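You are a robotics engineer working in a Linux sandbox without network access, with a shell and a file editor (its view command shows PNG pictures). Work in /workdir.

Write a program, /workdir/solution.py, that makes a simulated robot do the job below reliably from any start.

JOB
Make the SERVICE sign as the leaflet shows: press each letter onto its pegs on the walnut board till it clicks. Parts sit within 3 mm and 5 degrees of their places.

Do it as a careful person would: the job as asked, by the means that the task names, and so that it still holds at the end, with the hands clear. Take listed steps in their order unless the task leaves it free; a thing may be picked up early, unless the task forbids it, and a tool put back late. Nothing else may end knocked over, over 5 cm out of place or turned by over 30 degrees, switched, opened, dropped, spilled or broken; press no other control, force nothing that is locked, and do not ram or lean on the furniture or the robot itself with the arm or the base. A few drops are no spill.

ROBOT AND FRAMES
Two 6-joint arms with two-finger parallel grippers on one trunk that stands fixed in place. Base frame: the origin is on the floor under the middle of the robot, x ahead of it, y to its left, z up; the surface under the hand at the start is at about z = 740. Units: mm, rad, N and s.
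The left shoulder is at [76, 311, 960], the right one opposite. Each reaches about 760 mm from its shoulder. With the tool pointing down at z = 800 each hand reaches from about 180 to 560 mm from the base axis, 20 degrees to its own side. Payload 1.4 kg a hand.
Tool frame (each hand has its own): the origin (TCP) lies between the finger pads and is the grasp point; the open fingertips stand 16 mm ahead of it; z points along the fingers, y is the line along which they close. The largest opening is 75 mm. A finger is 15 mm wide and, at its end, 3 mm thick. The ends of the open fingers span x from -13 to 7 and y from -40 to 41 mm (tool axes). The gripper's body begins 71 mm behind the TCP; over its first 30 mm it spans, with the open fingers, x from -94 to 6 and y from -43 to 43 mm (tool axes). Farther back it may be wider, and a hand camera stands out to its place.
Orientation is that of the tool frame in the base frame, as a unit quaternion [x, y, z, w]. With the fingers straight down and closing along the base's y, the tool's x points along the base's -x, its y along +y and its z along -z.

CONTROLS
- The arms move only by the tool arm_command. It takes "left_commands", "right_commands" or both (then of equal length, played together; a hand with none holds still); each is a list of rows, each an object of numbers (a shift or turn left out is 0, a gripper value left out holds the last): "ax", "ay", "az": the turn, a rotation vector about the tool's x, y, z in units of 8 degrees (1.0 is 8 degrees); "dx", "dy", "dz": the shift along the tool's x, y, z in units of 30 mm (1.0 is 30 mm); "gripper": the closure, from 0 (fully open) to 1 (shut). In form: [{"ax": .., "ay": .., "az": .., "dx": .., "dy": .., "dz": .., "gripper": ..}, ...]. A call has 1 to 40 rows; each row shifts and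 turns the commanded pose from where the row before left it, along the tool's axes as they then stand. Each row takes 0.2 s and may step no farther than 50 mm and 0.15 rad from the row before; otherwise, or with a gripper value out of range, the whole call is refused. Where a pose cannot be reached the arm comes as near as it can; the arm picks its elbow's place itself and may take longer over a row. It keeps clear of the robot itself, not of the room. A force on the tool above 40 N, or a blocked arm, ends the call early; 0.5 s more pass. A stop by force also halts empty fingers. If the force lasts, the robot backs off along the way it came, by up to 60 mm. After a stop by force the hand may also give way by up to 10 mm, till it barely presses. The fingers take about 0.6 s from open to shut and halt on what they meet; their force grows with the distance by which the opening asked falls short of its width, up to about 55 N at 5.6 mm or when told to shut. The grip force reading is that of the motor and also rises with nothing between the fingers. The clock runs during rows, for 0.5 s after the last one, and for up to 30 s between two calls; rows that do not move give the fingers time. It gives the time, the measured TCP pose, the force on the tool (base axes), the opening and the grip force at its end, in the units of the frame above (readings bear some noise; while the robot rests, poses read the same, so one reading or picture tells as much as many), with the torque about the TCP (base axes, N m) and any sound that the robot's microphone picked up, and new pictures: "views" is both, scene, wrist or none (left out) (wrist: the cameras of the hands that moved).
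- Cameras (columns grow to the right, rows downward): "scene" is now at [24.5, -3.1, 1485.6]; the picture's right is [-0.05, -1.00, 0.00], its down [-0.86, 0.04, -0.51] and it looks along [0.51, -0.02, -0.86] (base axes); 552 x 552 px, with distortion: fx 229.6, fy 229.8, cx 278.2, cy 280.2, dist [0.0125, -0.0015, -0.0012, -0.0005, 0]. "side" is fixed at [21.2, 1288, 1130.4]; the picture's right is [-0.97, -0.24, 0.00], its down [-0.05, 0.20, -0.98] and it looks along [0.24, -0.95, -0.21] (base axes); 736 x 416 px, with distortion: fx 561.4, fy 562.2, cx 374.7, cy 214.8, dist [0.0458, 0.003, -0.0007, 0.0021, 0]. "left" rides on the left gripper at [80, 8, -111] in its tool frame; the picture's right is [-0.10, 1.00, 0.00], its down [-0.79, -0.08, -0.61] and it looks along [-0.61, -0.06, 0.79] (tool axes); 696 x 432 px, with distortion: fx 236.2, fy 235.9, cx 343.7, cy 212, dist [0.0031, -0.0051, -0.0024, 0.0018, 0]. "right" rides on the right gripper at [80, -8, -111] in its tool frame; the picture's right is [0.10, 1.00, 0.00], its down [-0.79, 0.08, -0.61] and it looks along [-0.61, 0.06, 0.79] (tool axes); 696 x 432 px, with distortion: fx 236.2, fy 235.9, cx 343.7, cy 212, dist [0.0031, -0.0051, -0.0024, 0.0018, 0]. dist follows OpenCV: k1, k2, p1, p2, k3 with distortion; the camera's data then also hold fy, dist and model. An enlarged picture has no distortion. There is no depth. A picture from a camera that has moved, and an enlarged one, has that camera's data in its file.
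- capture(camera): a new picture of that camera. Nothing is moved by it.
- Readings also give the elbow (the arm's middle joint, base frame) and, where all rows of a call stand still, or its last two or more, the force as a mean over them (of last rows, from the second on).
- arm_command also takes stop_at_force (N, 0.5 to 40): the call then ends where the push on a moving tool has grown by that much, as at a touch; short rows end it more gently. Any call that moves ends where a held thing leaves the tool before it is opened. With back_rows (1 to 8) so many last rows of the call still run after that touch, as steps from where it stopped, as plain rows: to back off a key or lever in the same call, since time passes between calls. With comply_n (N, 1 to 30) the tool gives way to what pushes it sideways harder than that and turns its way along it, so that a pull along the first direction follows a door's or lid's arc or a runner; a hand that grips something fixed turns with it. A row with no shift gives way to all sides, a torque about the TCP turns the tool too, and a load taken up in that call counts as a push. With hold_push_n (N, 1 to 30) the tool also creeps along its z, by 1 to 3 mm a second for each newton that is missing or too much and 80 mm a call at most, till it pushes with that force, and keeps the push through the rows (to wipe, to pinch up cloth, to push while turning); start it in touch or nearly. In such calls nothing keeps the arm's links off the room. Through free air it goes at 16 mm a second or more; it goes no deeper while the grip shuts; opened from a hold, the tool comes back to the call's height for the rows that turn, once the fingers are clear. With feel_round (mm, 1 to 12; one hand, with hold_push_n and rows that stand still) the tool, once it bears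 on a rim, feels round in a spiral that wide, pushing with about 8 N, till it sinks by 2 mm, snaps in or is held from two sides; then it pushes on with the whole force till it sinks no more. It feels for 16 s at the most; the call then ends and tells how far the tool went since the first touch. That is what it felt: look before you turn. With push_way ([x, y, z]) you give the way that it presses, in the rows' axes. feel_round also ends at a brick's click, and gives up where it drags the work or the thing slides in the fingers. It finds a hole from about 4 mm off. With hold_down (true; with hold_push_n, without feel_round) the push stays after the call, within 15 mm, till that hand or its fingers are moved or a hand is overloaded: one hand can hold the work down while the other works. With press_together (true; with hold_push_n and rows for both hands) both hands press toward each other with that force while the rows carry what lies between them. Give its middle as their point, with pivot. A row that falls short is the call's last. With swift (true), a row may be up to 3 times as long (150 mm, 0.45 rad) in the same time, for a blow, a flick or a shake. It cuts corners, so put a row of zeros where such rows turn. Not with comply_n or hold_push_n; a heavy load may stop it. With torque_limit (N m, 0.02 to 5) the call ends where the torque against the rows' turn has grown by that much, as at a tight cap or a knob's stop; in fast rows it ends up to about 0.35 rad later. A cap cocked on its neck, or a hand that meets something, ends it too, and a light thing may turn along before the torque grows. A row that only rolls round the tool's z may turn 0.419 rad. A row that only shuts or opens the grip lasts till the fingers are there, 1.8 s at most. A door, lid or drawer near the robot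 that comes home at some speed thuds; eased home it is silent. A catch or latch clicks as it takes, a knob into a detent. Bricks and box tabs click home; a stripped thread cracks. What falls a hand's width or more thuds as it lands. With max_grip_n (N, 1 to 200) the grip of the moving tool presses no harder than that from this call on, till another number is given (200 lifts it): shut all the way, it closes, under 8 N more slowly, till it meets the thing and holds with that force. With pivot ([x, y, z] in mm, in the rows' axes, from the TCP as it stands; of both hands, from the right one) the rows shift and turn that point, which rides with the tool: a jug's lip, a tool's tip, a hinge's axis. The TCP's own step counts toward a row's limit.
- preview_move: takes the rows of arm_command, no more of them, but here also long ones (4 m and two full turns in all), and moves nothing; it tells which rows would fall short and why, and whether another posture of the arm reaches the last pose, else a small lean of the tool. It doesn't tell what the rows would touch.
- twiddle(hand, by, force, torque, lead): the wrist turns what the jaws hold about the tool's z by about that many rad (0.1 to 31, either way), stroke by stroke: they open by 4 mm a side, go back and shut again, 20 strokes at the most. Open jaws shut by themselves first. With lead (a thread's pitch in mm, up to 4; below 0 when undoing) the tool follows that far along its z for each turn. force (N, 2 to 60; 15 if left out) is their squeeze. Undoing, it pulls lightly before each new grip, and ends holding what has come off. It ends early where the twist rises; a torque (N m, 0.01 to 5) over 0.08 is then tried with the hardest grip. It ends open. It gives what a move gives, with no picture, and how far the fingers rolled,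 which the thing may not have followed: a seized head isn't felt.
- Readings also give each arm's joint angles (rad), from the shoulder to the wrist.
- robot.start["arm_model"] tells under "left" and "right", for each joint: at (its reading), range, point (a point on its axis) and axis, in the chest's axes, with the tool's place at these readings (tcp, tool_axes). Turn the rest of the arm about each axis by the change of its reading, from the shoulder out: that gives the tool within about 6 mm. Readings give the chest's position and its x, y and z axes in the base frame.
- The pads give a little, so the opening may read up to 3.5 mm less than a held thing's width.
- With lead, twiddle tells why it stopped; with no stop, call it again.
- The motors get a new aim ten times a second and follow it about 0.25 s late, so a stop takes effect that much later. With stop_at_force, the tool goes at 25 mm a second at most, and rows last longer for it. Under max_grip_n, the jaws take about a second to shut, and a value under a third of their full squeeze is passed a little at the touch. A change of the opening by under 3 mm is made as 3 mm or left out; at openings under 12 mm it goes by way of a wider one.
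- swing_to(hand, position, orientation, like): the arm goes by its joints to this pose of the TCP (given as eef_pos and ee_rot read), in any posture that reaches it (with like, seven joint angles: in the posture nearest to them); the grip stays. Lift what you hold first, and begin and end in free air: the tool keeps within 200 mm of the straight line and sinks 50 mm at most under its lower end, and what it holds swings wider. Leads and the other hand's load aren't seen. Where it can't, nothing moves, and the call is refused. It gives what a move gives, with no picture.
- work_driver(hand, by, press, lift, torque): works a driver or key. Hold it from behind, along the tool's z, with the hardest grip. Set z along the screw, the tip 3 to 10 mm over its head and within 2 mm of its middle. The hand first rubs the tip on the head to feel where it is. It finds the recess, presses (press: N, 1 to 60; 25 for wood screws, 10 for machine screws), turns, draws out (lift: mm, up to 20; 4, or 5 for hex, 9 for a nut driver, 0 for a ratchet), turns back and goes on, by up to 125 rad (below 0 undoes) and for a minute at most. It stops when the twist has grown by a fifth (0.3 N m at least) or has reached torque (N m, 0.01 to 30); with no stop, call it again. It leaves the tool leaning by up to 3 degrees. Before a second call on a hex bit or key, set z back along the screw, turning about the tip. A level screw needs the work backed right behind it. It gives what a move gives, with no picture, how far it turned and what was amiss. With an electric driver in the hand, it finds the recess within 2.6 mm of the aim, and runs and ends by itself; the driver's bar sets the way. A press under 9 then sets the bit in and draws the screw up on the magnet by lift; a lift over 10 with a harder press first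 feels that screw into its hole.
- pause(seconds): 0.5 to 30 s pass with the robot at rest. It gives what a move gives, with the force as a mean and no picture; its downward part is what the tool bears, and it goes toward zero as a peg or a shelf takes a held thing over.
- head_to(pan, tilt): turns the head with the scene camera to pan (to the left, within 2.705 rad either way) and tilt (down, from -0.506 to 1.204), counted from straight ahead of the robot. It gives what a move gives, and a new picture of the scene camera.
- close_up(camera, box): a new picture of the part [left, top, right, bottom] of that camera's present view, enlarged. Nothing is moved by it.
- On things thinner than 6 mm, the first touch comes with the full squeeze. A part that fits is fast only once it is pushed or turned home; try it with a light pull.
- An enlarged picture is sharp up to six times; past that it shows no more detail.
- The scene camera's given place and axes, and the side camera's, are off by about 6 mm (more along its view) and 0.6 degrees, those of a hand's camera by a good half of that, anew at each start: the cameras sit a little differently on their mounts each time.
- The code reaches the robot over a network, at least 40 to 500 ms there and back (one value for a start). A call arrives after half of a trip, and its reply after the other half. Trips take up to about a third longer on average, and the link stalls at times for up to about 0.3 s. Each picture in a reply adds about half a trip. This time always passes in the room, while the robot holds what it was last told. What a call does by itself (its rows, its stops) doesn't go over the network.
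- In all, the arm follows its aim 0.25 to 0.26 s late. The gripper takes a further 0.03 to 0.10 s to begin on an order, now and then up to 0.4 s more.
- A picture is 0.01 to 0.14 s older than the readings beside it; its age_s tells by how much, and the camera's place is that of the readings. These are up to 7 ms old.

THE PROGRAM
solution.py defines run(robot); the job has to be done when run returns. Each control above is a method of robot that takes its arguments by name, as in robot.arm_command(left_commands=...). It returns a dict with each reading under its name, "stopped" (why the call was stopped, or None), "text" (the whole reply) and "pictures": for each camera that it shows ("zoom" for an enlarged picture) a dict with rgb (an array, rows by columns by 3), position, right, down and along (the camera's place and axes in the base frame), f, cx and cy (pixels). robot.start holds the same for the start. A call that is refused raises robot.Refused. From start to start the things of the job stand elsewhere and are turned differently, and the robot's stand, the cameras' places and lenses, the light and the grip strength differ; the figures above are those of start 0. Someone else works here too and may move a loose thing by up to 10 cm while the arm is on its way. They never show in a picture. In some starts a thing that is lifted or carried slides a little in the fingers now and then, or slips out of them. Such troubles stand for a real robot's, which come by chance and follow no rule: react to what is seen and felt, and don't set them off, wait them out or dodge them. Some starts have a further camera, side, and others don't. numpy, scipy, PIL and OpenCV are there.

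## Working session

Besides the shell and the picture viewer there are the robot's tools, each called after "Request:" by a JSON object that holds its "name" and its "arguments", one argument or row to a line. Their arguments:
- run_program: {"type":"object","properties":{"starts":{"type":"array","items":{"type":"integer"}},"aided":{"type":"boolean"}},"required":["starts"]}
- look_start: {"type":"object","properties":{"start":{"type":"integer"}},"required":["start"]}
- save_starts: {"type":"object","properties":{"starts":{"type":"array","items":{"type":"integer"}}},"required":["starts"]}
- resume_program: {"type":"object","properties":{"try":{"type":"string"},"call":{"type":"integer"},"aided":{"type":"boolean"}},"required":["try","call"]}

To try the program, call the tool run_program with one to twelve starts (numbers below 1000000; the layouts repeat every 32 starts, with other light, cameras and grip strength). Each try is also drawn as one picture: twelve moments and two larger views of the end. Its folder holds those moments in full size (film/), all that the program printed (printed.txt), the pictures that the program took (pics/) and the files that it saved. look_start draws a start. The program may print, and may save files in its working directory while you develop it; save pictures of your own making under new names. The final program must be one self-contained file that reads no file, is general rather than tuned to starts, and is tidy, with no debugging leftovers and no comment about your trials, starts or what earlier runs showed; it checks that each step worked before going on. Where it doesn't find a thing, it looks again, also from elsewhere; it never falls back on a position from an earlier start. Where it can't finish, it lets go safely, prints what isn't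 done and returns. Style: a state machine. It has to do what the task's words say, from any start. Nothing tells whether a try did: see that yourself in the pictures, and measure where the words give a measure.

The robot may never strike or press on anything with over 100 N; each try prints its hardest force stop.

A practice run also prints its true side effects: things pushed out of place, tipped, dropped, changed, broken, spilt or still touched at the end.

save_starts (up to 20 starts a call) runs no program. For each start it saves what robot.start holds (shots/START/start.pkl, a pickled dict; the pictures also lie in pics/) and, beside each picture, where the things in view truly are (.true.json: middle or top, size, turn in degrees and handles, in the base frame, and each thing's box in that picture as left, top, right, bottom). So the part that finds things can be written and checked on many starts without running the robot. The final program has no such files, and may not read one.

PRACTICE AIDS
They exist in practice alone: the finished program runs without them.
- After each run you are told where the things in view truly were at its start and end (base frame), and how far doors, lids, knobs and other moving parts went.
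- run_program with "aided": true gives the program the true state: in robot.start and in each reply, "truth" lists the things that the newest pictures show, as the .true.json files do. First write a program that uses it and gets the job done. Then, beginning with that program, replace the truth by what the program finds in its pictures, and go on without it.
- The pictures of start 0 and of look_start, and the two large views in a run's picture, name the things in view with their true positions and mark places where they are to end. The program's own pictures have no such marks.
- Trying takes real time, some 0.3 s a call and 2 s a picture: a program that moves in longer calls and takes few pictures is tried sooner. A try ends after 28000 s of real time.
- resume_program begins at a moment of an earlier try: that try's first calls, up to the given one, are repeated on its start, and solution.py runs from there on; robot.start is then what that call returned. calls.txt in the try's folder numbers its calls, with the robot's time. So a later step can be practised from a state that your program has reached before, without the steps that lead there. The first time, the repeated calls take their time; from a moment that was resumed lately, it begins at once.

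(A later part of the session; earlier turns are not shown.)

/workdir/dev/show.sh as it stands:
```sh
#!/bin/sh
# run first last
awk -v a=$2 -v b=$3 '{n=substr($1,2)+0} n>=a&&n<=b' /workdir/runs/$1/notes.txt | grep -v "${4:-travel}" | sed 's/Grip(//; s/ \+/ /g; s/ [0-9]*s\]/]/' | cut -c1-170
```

View /workdir/view/a.png

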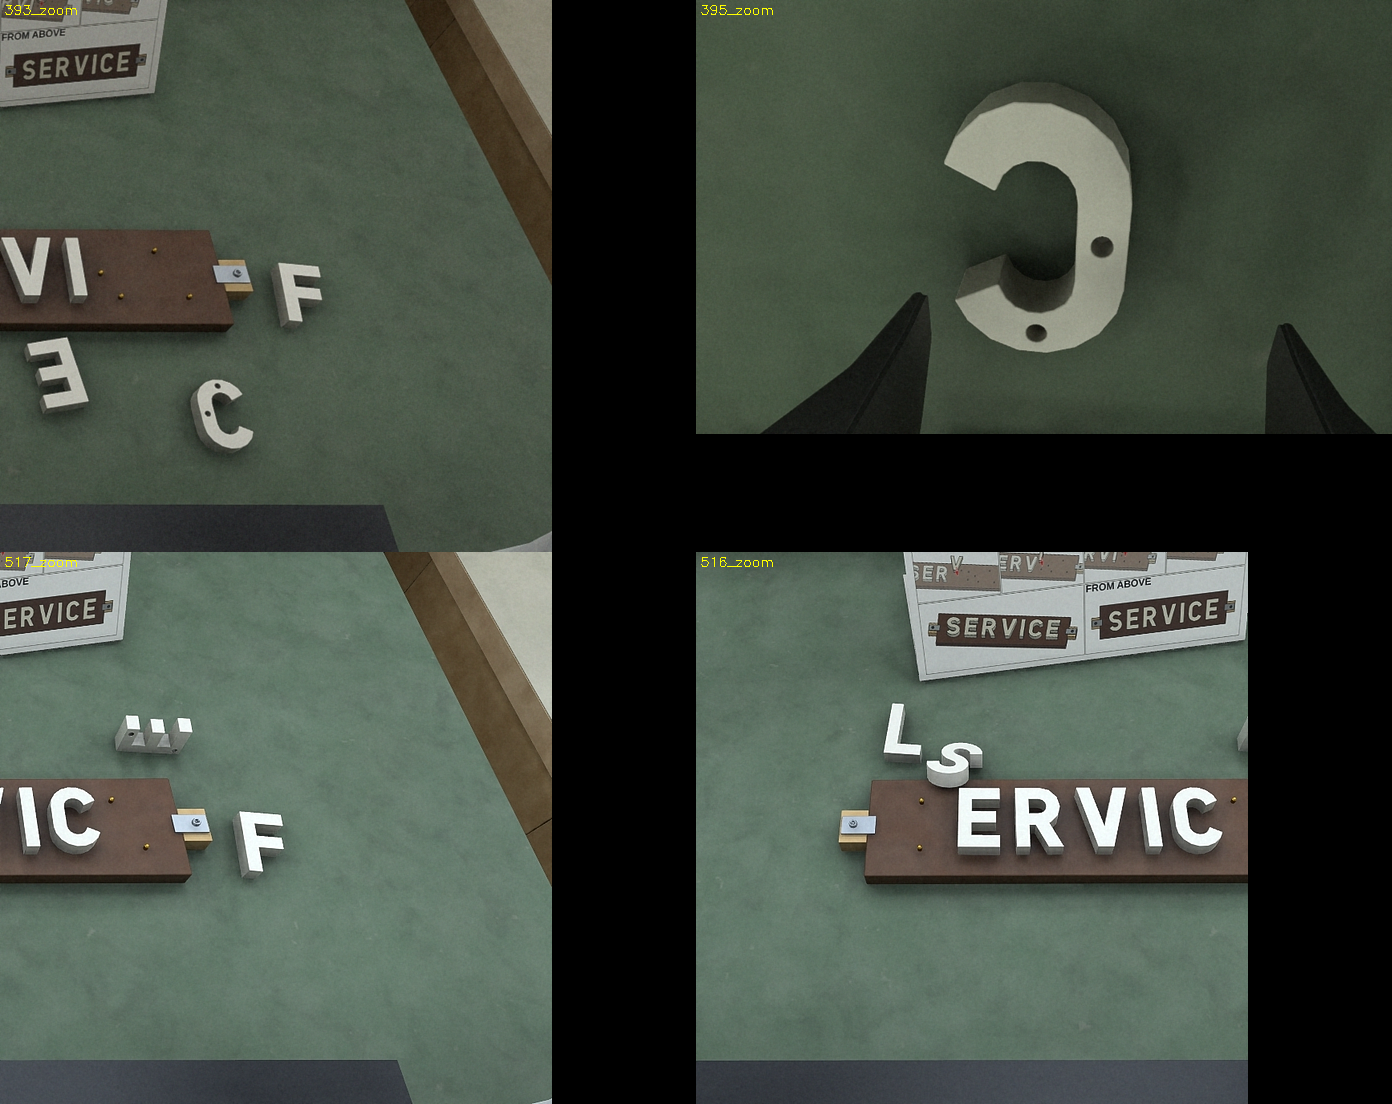

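```bash
cd /workdir && grep -h ">>" runs/02[4568]*/notes.txt | grep -v "heard\|left the tool" | sed 's/.*>>//' | sort | uniq -c | sort -rn | cut -c1-330; dev/show.sh 026_start94 300 312 xxx | cut -c1-150;  dev/show.sh 028_start83 398 412 xxx | cut -c1-150; dev/show.sh 025_start84 462 475 sink | cut -c1-220
```

```text
     86  None ['stops so far: 1']
      2  None ['left hand out of reach, approached as far as the arm can: row 9 (row 9: joint 4 at its end (1 is at the shoulder); short by 12.0 mm and 0.035 rad)']
      2  None ['left hand out of reach, approached as far as the arm can: row 8 (row 8: joint 4 at its end (1 is at the shoulder); short by 20.0 mm and 0.052 rad)']
      2  None ['left hand out of reach, approached as far as the arm can: row 8 (row 8: joint 4 at its end (1 is at the shoulder); short by 11.0 mm and 0.017 rad)']
      2  None ['left hand out of reach, approached as far as the arm can: row 7 (row 7: joint 4 at its end (1 is at the shoulder); short by 11.0 mm and 0.017 rad)']
      1  stopped in row 3 (left hand): the arm was blocked (hand on something outside); the commanded pose is now the measured one ['stops so far: 1', 'stopped in row 3 (left hand): the arm was blocked (hand on something outside); the commanded pose is now the measured one']
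      1  None ['left hand out of reach, approached as far as the arm can: row 9 (row 9: joint 4 at its end (1 is at the shoulder); short by 36.0 mm and 0.07 rad)']
      1  None ['left hand out of reach, approached as far as the arm can: row 9 (row 9: joint 4 at its end (1 is at the shoulder); short by 24.0 mm and 0.052 rad)']
      1  None ['left hand out of reach, approached as far as the arm can: row 9 (row 9: joint 4 at its end (1 is at the shoulder); short by 12.0 mm and 0.017 rad)']
      1  None ['left hand out of reach, approached as far as the arm can: row 8 (row 8: joint 4 at its end (1 is at the shoulder); short by 40.0 mm and 0.087 rad)']
      1  None ['left hand out of reach, approached as far as the arm can: row 8 (row 8: joint 4 at its end (1 is at the shoulder); short by 30.0 mm and 0.07 rad)']
      1  None ['left hand out of reach, approached as far as the arm can: row 8 (row 8: joint 4 at its end (1 is at the shoulder); short by 20.0 mm and 0.035 rad)']
      1  None ['left hand out of reach, approached as far as the arm can: row 7 (row 7: joint 4 at its end (1 is at the shoulder); short by 21.0 mm and 0.052 rad)']
      1  None ['left hand out of reach, approached as far as the arm can: row 7 (row 7: joint 4 at its end (1 is at the shoulder); short by 10.0 mm and 0.017 rad)']
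      1  None ['left hand out of reach, approached as far as the arm can: row 11 (row 11: joint 4 at its end (1 is at the shoulder); short by 12.0 mm and 0.035 rad)']
      1  None ['left hand out of reach, approached as far as the arm can: row 11 (row 11: joint 4 at its end (1 is at the shoulder); short by 10.0 mm and 0.017 rad)']
      1  None ['left hand out of reach, approached as far as the arm can: row 10 (row 10: joint 4 at its end (1 is at the shoulder); short by 18.0 mm and 0.035 rad)']
      1  None ['left hand out of reach, approached as far as the arm can: row 10 (row 10: joint 4 at its end (1 is at the shoulder); short by 10.0 mm and 0.017 rad)']
      1  None ['left hand out of reach, approached as far as the arm can: row 1 (row 1: joint 4 at its end (1 is at the shoulder); short by 7.0 mm and 0.017 rad)']
      1  None ['left hand out of reach, approached as far as the arm can: row 1 (row 1: joint 4 at its end (1 is at the shoulder); short by 6.0 mm and 0.0 rad)']
[301] letter I 0.85 0.88 [ -8.07 -25.66 43.01 0.06 0.16 -0.15]
[301] letter lying I 1.0 0.98 [-8.32 -2.23 1.37 -0.71 0.2 -0.14]
[303] letter I 0.56 0.84 [-4.35 -3.36 -0.25 -0.01 0.26 -0.05]
[303] letter lying I 1.0 0.98 [-1.98 0.14 -0.13 -0.97 0.04 -0.04]
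[305] sink [ 0.85 -0.09 10.5 ] [-1.4 0.2 0.8]
[306] sink [1.15 1.26 5.83] [-4.2 0.6 0.7]
[307] sink [-0.05 -1.14 0.68] [-0.3 0. 0.4]
[308] shut 18.0 51.7 [-1.43 -0.23 -0.56 -0.14 0.19 0.11]
[309] !! grasp: left arm: it fell short
[310] !! recover: left arm: it fell short
[310] travel left [520. 480.6 814.75] 6 43.3
[398] letter C 1.0 0.89 [0.13 0.53 0.43 0.56 0.22 0.22]
[398] board 0.95 [-0.39 0.24 0.99 0.04 0.13 0.18]
[398] INSPECT C [ 0.48 -0.06 0.95 0.5 0.11 0.07] False
[398] press pose 19.999999999999993 (np.float64(19.17218027577166), np.float64(0.32150748743310226))
[398] travel left [424.82 -82.52 815.29] 6 1.0
[401] sink [-0.66 0. 7.61] [-0.3 -0.1 -0.3]
[402] sink [ 1.62 -1.33 9.1 ] [ 0.8 -0.9 0.2]
[403] sink [ 1.02 -0.41 8.33] [ 0.7 -0.2 -0.2]
[404] press 12.0 [422.59 -77.36 796.48] [ 1.8 -1.3 11.4]
[405] press 16.0 [421.21 -77.92 795.08] [-0.4 0.1 15.7]
[406] press 20.0 [421.01 -77.4 794.11] [ 0.7 -1. 19.7]
[407] press 24.0 [419.33 -75.94 791.65] [ 0.6 -0.3 24.9]
[408] press 28.0 [417.86 -74.05 786.83] [-1.2 -0.3 26. ]
[409] >> stopped in row 3 (left hand): the arm was blocked (hand on something outside); the commanded pose is now the measured one ['stops so far: 1',
[409] !! press: left arm: stopped in row 3 (left hand): the arm was blocked (hand on something outside); the commanded pose is now the measured one
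[410] >> None ['stops so far: 1']
[410] travel left [ 120.1 519.9 1000.1] 43 1.0
[411] >> None ['stops so far: 1']
[412] >> None ['stops so far: 1']
[463] shut 39.4 55.6 [-1.3 -0.27 0.63 -0.33 0.08 -0.11]
[464] travel right [ 278. -186.19 813.91] 17 15.1
[466] held 0.51 0.06 [3.88 3.13 5.68 2.96 1.58 7.4 ]
[466] held 0.25 0.24 [ 5.12 12.24 7.81 17.95 3.16 5.61]
[466] held 0.46 0.09 [3.48 6.15 4.87 3.69 1.62 7.4 ]
[467] >> stopped in row 1 (right hand): the held thing left the tool; the commanded pose is now the measured one ['stopped in row 1 (right hand): the held thing left the 
[467] !! set_down: right arm: the letter slipped out
[467] travel right [ 119.9 -520. 1000.2] 38 33.8
[472] survey [ 435.46 -126.88 760.7 ] [('L', [570.0, 72.0, 759.0]), ('E', [280.0, -184.0, 759.0]), ('F', [424.0, -433.0, 759.0])]
[472] PLAN E [ 279.82 -184.14 759. ] 1.0 right x=-2, y=0, degrees=0, width=40, style='snug', gap=9.0) True 0 None
[472] travel right [ 277.78 -186.99 814. ] 37 31.3
[474] letter E 1.0 0.9 [-1.56 -1.45 -0.88 -0.62 -0.02 0.15]
```

```bash
cd /workdir && dev/show.sh 025_start84 190 200 xxx | cut -c1-120; echo; dev/show.sh 025_start85 378 409 xxx | cut -c1-120; echo; dev/show.sh 026_start98 338 347 xxx | cut -c1-120; echo; dev/show.sh 024_start76 73 80 xxx | cut -c1-120
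```

```text
[190] sink [-0.11 0.53 14.26] [-3.5 2.9 0.4]
[191] sink [ 0.88 -0.86 11.89] [-0.2 -0.3 0.4]
[192] sink [ 1.09 -0.75 9.73] [0.8 0. 0.5]
[193] sink [-0.62 0.86 6.2 ] [ 1. -0.1 0.1]
[194] sink [-0.83 0.97 4.38] [-1.5 -0.3 0.1]
[195] sink [-0.89 0.88 0.15] [-0.1 0.3 0.2]
[196] shut 13.4 56.5 [-0.18 -0.1 -1.14 0.07 0.26 -0.3 ]
[197] travel right [ 454.65 -160.02 817.95] 18 10.0
[199] held 0.97 0.88 [ -0.2 -1.13 -18.27 25.31 -4.92 0.65]
[199] board 0.93 [-1.68 -0.87 0.86 -0.42 0.24 0.09]
[199] letter vs home [ 3.9 -1.59 15.43 25.16 -5.29 0.72]
[199] !! insert: the V does not go onto its pegs
[199] travel right [ 305.75 -176.72 814.8 ] 11 1.0

[378] sink [0.18 0.65 6.8 ] [-2.1 3.5 0.3]
[379] sink [ 0.11 -0.78 4.74] [ 2.6 -3.5 0.5]
[380] sink [0.57 0.55 2.08] [ 1.7 -1.5 2.6]
[381] sink [-0.59 -1.12 2.15] [1. 0.3 2.1]
[382] sink [0.67 0.36 1.67] [0. 0. 3.7]
[383] press 12.0 [482.46 -42.33 795.15] [-2.2 1.2 11.8]
[384] >> None ['heard: snap']
[384] press 16.0 [481.95 -42.59 793.17] [-0.1 -1. 18.9]
[386] travel left [476.44 -40.66 809.46] 2 0.1
[389] letter I 0.93 0.68 [ 0.85 -0.59 -2.27 0.07 0.02 -0.11]
[389] letter lying I 0.51 0.59 [ 3.34 1.55 0.45 1.13 0.16 -0.12]
[389] board 0.94 [ 0.93 -0.75 -0.62 -0.11 0.05 -0.2 ]
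[389] INSPECT I [-0.12 -1.03 0.73 -0.43 -0.09 0.21] True
[389] PLAN C [534.26 440.9 759. ] 1.94 left x=-17.5, y=0, degrees=0, width=14, style='snug', gap=9.0) True 20 None
[389] travel left [526.63 457.24 815.09] 22 5.2
[391] letter C 0.99 0.99 [-6.3 -0.19 -1.39 0.62 0.37 0.39]
[394] letter C 1.0 0.96 [ 0.31 -0.2 -0.23 0.14 0.1 0.04]
[395] sink [-1.16 0.7 17.97] [ 0. 0.8 -0.7]
[396] sink [-0.58 0.21 15.23] [-0.1 -0.6 0. ]
[397] sink [ 0.59 -0.48 11.32] [1.9 1.2 0.5]
[398] sink [0.37 0.46 6.63] [ 0. -0.1 0.5]
[399] sink [-1.68 -0.76 -0.55] [ 0.5 -1. -0.5]
[400] shut 13.7 55.2 [ 1.88 -0.42 -0.1 0.19 0.42 -0.09]
[401] travel left [477.99 -73.5 817.54] 24 6.1
[403] held 0.93 0.59 [-0.09 0.17 -0.42 2.51 -0.9 1.49]
[403] board 0.97 [ 2.33 0.25 0.69 -0.54 -0.36 0.05]
[403] letter vs home [-5.76 -1.45 31.68 2.71 -0.28 1.3 ]
[403] !! insert: the C does not go onto its pegs
[403] travel left [357.85 -32.64 815.09] 27 4.6
[406] held 0.95 0.45 [ 0. 0.19 -0.19 0.18 -0.05 -0.06]
[408] >> stopped in row 1 (left hand): the held thing left the tool; the commanded pose is now the measured one ['stoppe
[408] !! set_down: left arm: the letter slipped out
[409] travel left [ 120. 520.2 1000.1] 43 21.3

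[338] sink [-0.21 -0.55 17.88] [0. 0.3 1.4]
[339] sink [-0.87 -0.04 13.53] [0. 0.2 0.6]
[340] sink [0.18 0.48 9.26] [-0.1 0.5 0.2]
[341] sink [2.31 0.16 4.61] [0.7 0.6 0. ]
[342] sink [-1.99 -0.19 -0.76] [0.1 0.5 0.9]
[343] shut 13.3 53.3 [ 1.12 0.23 0.95 -0.16 -0.03 0.21]
[344] travel left [434.56 -94.32 817.04] 22 7.7
[346] held 1.0 0.34 [ 0.39 -1.11 0.37 -0.37 -0.79 -0.72]
[346] board 0.88 [ 8.76 5.18 1.7 -0.52 -0.34 0.08]
[346] letter vs home [-9.71 -4.91 34.84 -0.18 -0.61 -0.81]
[346] !! insert: the I does not go onto its pegs
[346] travel left [280. -56.41 814.8 ] 21 6.6

[73] shut 39.4 53.1 [0.74 0.12 0.17 0.05 0.39 0.07]
[74] travel right [437.84 0.65 818.23] 26 0.1
[77] held 0.41 0.44 [-0.23 1.86 -2.69 5.37 3.4 1.46]
[77] held 0.45 0.24 [ 0.9 0.3 -12.71 -24.54 2.36 1.38]
[77] held 0.41 0.44 [-0.23 1.86 -2.69 5.37 3.41 1.47]
[77] !! align: the E and the board are not both seen
[77] travel right [281.69 -94.52 815.09] 33 13.7
[79] held 0.41 0.01 [ 0.47 1.05 -6.66 -0.55 3.12 1.99]
[79] held 0.77 0.69 [ -0.12 0.66 -17.26 -25.11 2.52 2.35]
```

```bash
cd /workdir; ls; ls dev src runs | head -100; wc -l src/*
```

```text
__pycache__
ba0.pkl
d0
data0.pkl
dev
fits0.pkl
pics
runs
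shapeV.pkl
shape_out.pkl
shots
solution.py
src
src_023
start0
view
dev:
base.py
board_ba.py
board_ba2.py
build.sh
ed.py
feas.py
finger_fit.py
fric.py
fric2.py
gn.py
h2.py
jlog.py
kin.py
lib.py
look.py
mont.py
offline.py
probe.py
probe2.py
regress.py
reshape.py
reshape2.py
reshape3.py
rshow.py
sag.py
shape_ba.py
shape_ba2.py
shapes0.py
show.sh
solution_024.py
stiff.py
summ.py
sysid.py
t_log.py
t_survey.py
t_x1.py
t_x2.py
t_x3.py
t_x4.py
t_x5.py
t_y1.py
t_y2.py
test_plan.py
test_survey.py
vis0.py

runs:
003_start1
004_start2
005_start2
006_start0
007_start0
008_start0
009_start0
010_start0
011_start1
011_start10
011_start13
011_start14
011_start22
011_start3
011_start4
011_start9
012_start0
012_start1
012_start10
012_start11
012_start2
012_start3
012_start4
012_start5
012_start6
012_start7
012_start8
012_start9
013_start9
014_start9
015_start9
016_start9
017_start4
017_start9
018_start4
018_start9
019_start4
019_start9
020_start44
020_start45
020_start46
020_start47
020_start48
020_start49
020_start50
020_start51
020_start52
020_start53
021_start54
021_start55
021_start56
021_start57
  108 src/p1_geom.py
  129 src/p2_parts.py
   48 src/p3_kin.py
  146 src/p4_view.py
  301 src/p5_find.py
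  217 src/p6_arm.py
  268 src/p7_plan.py
  454 src/p8_job.py
 1671 total
```

```bash
cd /workdir; cat src/p1_geom.py src/p2_parts.py src/p3_kin.py
```

```text
"""Make the SERVICE sign: press the seven letters onto their pegs, from left to right.

The head camera maps the table. Each letter is then measured with a hand camera, gripped, carried
over its pegs, lined up with the board in one picture, pressed home and inspected. A letter that
no arm can take straight to its place is set down in between; one that lies on its side is
turned over first. Lengths are in mm and angles in rad, unless they pass through radians().
"""
from collections import Counter
from dataclasses import dataclass, replace
from itertools import islice

import cv2
import numpy as np
from numpy import radians
from scipy.ndimage import gaussian_filter1d
from scipy.spatial.transform import Rotation

TABLE_Z = 740.0
DOWN = np.diag([-1.0, 1.0, -1.0])
SIDES = {'left': 1, 'right': -1}


class Setback(Exception):
    """A step did not work out as it should."""


# ---------------------------------------------------------------- rigid motions

def pose(rotation=np.eye(3), position=(0, 0, 0)):
    rotation, position = np.asarray(rotation), np.asarray(position)
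    out = np.zeros(np.broadcast_shapes(rotation.shape[:-2], position.shape[:-1]) + (4, 4))
    out[..., :3, :3], out[..., :3, 3], out[..., 3, 3] = rotation, position, 1
    return out


def shift(x=0, y=0, z=0):
    return pose(position=(x, y, z))


def raised(frame, height):
    return shift(z=height) @ frame


def about(axis, angle):
    """Rotation matrices about the x, y or z axis (0, 1, 2)."""
    i, j = (axis + 1) % 3, (axis + 2) % 3
    out = np.zeros(np.shape(angle) + (3, 3))
    out[..., axis, axis] = 1
    out[..., i, i] = out[..., j, j] = np.cos(angle)
    out[..., j, i], out[..., i, j] = np.sin(angle), -np.sin(angle)
    return out


def turn(vector):
    return cv2.Rodrigues(np.asarray(vector, float))[0]


def turn_vector(rotation):
    return Rotation.from_matrix(rotation).as_rotvec()


def inverse(frame):
    back = np.swapaxes(frame[..., :3, :3], -1, -2)
    return pose(back, -(back @ frame[..., :3, 3:])[..., 0])


def apply(frame, points):
    return points @ np.swapaxes(frame[..., :3, :3], -1, -2) + frame[..., None, :3, 3]


def nudge(frame, step):
    """The frame moved by a shift and a turn, both in its own axes."""
    return frame @ pose(turn(step[3:]), step[:3])


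def offset(frame, other):
    """The step for which nudge(frame, step) is the other frame."""
    between = inverse(frame) @ other
    return np.r_[between[:3, 3], turn_vector(between[:3, :3])]


def distance(frame, other):
    step = offset(frame, other)
    return np.linalg.norm(step[:3]), np.linalg.norm(step[3:])


def yaw_of(frame):
    return np.arctan2(frame[1, 0] - frame[0, 1], frame[0, 0] + frame[1, 1])


def tilt_of(frame):
    return np.arccos(np.clip(frame[2, 2], -1, 1))


def level(frame, height):
    return pose(about(2, yaw_of(frame)), (frame[0, 3], frame[1, 3], height))


def unit(vectors):
    return vectors / np.maximum(np.linalg.norm(vectors, axis=-1, keepdims=True), 1e-9)


def lattice(xs, ys):
    """Points of the plane z = 0, in rows of equal y."""
    x, y = np.meshgrid(xs, ys)
    return np.stack([x, y, np.zeros_like(x)], -1)


# ---------------------------------------------------------------- the parts

def arc(centre, radii, first, last, facets):
    angles = radians(np.linspace(first, last, facets + 1))
    return np.c_[np.cos(angles), np.sin(angles)] * radii + centre


def stroke(middle, width=14):
    """Outline of a pen stroke along a middle line."""
    steps = unit(np.diff(middle, axis=0))
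    along = unit(np.vstack([steps[0], steps[:-1] + steps[1:], steps[-1]]))
    side = np.c_[along[:, 1], -along[:, 0]] * width / 2
    return np.vstack([middle + side, (middle - side)[::-1]])


def edge_samples(ring, spacing):
    """Points, tangents and outward normals along an anticlockwise ring."""
    points, tangents = [], []
    ring = np.c_[ring, np.zeros(len(ring))]
    for a, b in zip(ring, np.roll(ring, -1, 0)):
        length = np.linalg.norm(b - a)
        count = max(1, int(length / spacing))
        points.append(a + np.outer((np.arange(count) + 0.5) / count, b - a))
        tangents.append(np.tile((b - a) / length, (count, 1)))
    points, tangents = np.vstack(points), np.vstack(tangents)
    return points, tangents, np.cross(tangents, (0, 0, 1))


BRIGHT, WALNUT, BRASS, DARK = range(4)


@dataclass
class Edges:
    """Points on a thing's edges; across each, one picture channel falls from inside to outside."""
    points: np.ndarray
    tangents: np.ndarray
    normals: np.ndarray
    channels: np.ndarray

    @staticmethod
    def of(points, tangents, normals, channel):
        return Edges(points, tangents, normals, np.full(len(points), channel))

    @staticmethod
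    def join(parts):
        return Edges(*(np.concatenate(field) for field in zip(*(vars(p).values() for p in parts))))

    def __getitem__(self, keep):
        return Edges(*(field[keep] for field in vars(self).values()))

    def moved(self, frame):
        back = frame[:3, :3].T
        return Edges(apply(frame, self.points), self.tangents @ back, self.normals @ back, self.channels)


class Shape:
    """A letter as a prism. Its frame is in the middle of its face, x along the text, z out of the face."""
    CELL, HALF = 0.25, 64

    def __init__(self, rings, thickness=19.0):
        rings = [np.array(ring, float) for ring in rings]
        self.thickness = thickness
        self.half = np.r_[np.abs(rings[0]).max(0), thickness / 2]
        self.rim = Edges.join([Edges.of(*edge_samples(ring, 2.5), BRIGHT) for ring in rings])
        self.corners = (np.array(list(np.ndindex(2, 2, 2))) * 2 - (1, 1, 2)) * self.half
        self.mask = np.zeros((int(2 * self.HALF / self.CELL) + 1,) * 2, np.uint8)
        cv2.fillPoly(self.mask, [np.int32((ring + self.HALF) / self.CELL * 16) for ring in rings], 1, shift=4)

    def covers(self, points):
        cell = np.clip(np.rint((points[..., :2] + self.HALF) / self.CELL).astype(int), 0, len(self.mask) - 1)
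        return self.mask[cell[..., 1], cell[..., 0]] > 0

    def hides(self, points, eye):
        """Whether the prism stands between these points and the eye, all in its frame."""
        heights = np.linspace(-self.thickness + 1, 0, 8)[:, None]
        share = (heights - points[:, 2]) / np.maximum(eye[2] - points[:, 2], 1e-3)
        passes = points + share[..., None] * (eye - points)
        return (self.covers(passes) & (share > 0) & (share < 1)).any(0)

    def edges(self, eye):
        """The rim of the face and the foot of the walls that the eye sees; not those of a mere sliver of wall."""
        foot = self.rim.moved(shift(z=-self.thickness))
        facing = (unit(eye - foot.points) * foot.normals).sum(1)
        foot, rim = foot[facing > 0.11], self.rim[np.abs(facing - 0.06) > 0.05]
        return Edges.join([rim, foot[~self.hides(foot.points + 0.4 * foot.normals, eye)]])


S_HALF = arc((0, 14.5), (17, 14.5), 20, 270, 14)
C_HALF = arc((0, 12), (17.5, 17), 15, 180, 8)
SHAPES = {
    'S': Shape([stroke(np.vstack([S_HALF, -S_HALF[-2::-1]]))]),
    'E': Shape([[(-22, -36), (22, -36), (22, -22), (-8, -22), (-8, -7), (18, -7), (18, 7), (-8, 7), (-8, 22),
                 (22, 22), (22, 36), (-22, 36)]]),
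    'R': Shape([[(-24.5, -36), (-10.5, -36), (-10.5, -10), (-3.7, -10), (9, -36), (24.5, -36), (10.9, -8),
                 (20, 1.5), (22.9, 13), (20, 24.5), (12, 33), (1.5, 36), (-24.5, 36)],
                [(-10.5, 4), (-10.5, 22), *arc((-0.3, 13), (8.7, 9), 90, -90, 6)]]),
    'V': Shape([[(-8.5, -36), (8.5, -36), (27, 36), (12.5, 36), (0, -11.5), (-12.5, 36), (-27, 36)]]),
    'I': Shape([[(-7, -36), (7, -36), (7, 36), (-7, 36)]]),
    'C': Shape([stroke(np.vstack([C_HALF, C_HALF[::-1] * (1, -1)]))]),
    'F': Shape([[(-22, -36), (-8, -36), (-8, -7), (18, -7), (18, 7), (-8, 7), (-8, 22), (22, 22), (22, 36),
                 (-22, 36)]]),
    'L': Shape([[(-21, -36), (21, -36), (21, -22), (-7, -22), (-7, 36), (-21, 36)]]),
    'lying I': Shape([[(-9.5, -36), (9.5, -36), (9.5, 36), (-9.5, 36)]], 14.0),
}
SYMMETRIC = ('S', 'I')  # these look and fit the same after half a turn

# The board's frame is in the middle of its top, x along the text. Each place: letter, its middle, its pegs.
BOARD_HALF = np.array([234.7, 59.75, 10.35])
BOARD_Z = TABLE_Z + 2 * BOARD_HALF[2]
SEAT_HEIGHT = 20.3  # of the face of a letter that is home; one that only rests on its pegs is CATCH higher
CATCH = 1.2
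PLACES = [
    ('S', -177.3, [(-177.3, 29), (-177.3, -29)]),
    ('E', -114.2, [(-129.2, 29), (-102.2, -29)]),
    ('R', -50.75, [(-68.25, 27), (-68.25, -26)]),
    ('V', 17.55, [(0.3, 26), (34.8, 26)]),
    ('I', 68.5, [(68.5, 20), (68.5, -20)]),
    ('C', 117.0, [(99.5, 0), (117.0, -29)]),
    ('E', 179.15, [(164.15, 29), (191.15, -29)]),
]
PEG_HEIGHT = 8.0
PEG_RINGS = np.array([(2.4, 6.15), (1.7, 7.4)])  # radius and height at the foot and the top of a peg's cap
BOARD_BOXES = [((0, 0, -BOARD_HALF[2]), BOARD_HALF),  # middles and half sizes: the board, its clamps, its pegs
               *(((end * (BOARD_HALF[0] + 12), 0, 0), (24, 22, 9)) for end in (-1, 1)),
               *(((x, y, 0), (2.4, 2.4, PEG_HEIGHT)) for place in PLACES for x, y in place[2])]
LEAFLET_HALF, LEAFLET_LEAN = np.array([30.0, 215.0, 155.0]), radians(30)
STAND = (shift(42, 0, 826), np.array([127.0, 444.0, 35.0]))  # the robot's own base plate


# ---------------------------------------------------------------- arm geometry

class Kinematics:
    """Six joints: base yaw, shoulder, elbow, wrist pitch, wrist yaw and roll. All calls take arrays of poses."""

    def __init__(self, start, side):
        model = start['arm_model'][side]
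        points = np.array(model['point']) + start['chest position']
        at, ranges, mirror = np.array(model['at']), np.array(model['range']), -SIDES[side]
        self.base = np.r_[points[0, :2], points[1, 2]]
        self.shoulder = np.linalg.norm(points[1] - self.base)
        upper, fore = points[3] - points[1], points[4] - points[3]
        self.upper, self.fore = np.linalg.norm(upper), np.linalg.norm(fore)
        self.crook = at[3] - np.arccos(upper @ fore / self.upper / self.fore)
        axis = unit(np.array(model['axis'][5]))
        wrist = points[5] + axis * ((points[4] - points[5]) @ axis)
        self.link = np.linalg.norm(wrist - points[4])
        self.tool = np.array(model['tool_axes']) @ (np.array(model['tcp']) + start['chest position'] - wrist)
        self.limits = np.sort([mirror * ranges[0], ranges[1], ranges[3], ranges[4], ranges[5] - np.pi / 2, ranges[6]])

    def chain(self, q):
        """Elbow, wrist pitch joint, and the frame of the link after it."""
        swing = about(2, q[..., 0])
        link = swing @ about(1, q[..., 1:4].sum(-1))
        elbow = self.base + self.shoulder * swing[..., 0] + self.upper * (swing @ about(1, q[..., 1]))[..., 2]
        joint = elbow + self.fore * (swing @ about(1, q[..., 1] + q[..., 2] - self.crook))[..., 2]
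        return elbow, joint, pose(link, joint + self.link * link[..., 2])

    def forward(self, q):
        return self.chain(q)[2] @ pose(about(0, q[..., 4]) @ about(2, q[..., 5])) @ shift(*self.tool)

    def joints(self, tool):
        """Joint angles for tool poses, and how far the wrist stays inside the arm's full stretch."""
        wrist = tool[..., :3, 3] - tool[..., :3, :3] @ self.tool - self.base
        yaw = np.arctan2(wrist[..., 1], wrist[..., 0])
        local = about(2, -yaw) @ tool[..., :3, :3]
        pitch = np.arctan2(local[..., 0, 2], local[..., 2, 2]) % (2 * np.pi)
        out = np.hypot(wrist[..., 0], wrist[..., 1]) - self.shoulder - self.link * np.sin(pitch)
        up = wrist[..., 2] - self.link * np.cos(pitch)
        span = np.hypot(out, up)
        bend = np.arccos(np.clip((span ** 2 - self.upper ** 2 - self.fore ** 2) / (2 * self.upper * self.fore), -1, 1))
        shoulder = np.arctan2(out, up) - np.arctan2(self.fore * np.sin(bend), self.upper + self.fore * np.cos(bend))
        elbow = bend + self.crook
        q = np.stack([yaw, shoulder, elbow, pitch - shoulder - elbow, -np.arcsin(np.clip(local[..., 1, 2], -1, 1)),
                      np.arctan2(local[..., 1, 0], local[..., 1, 1])], -1)
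        return q, self.upper + self.fore - span
```

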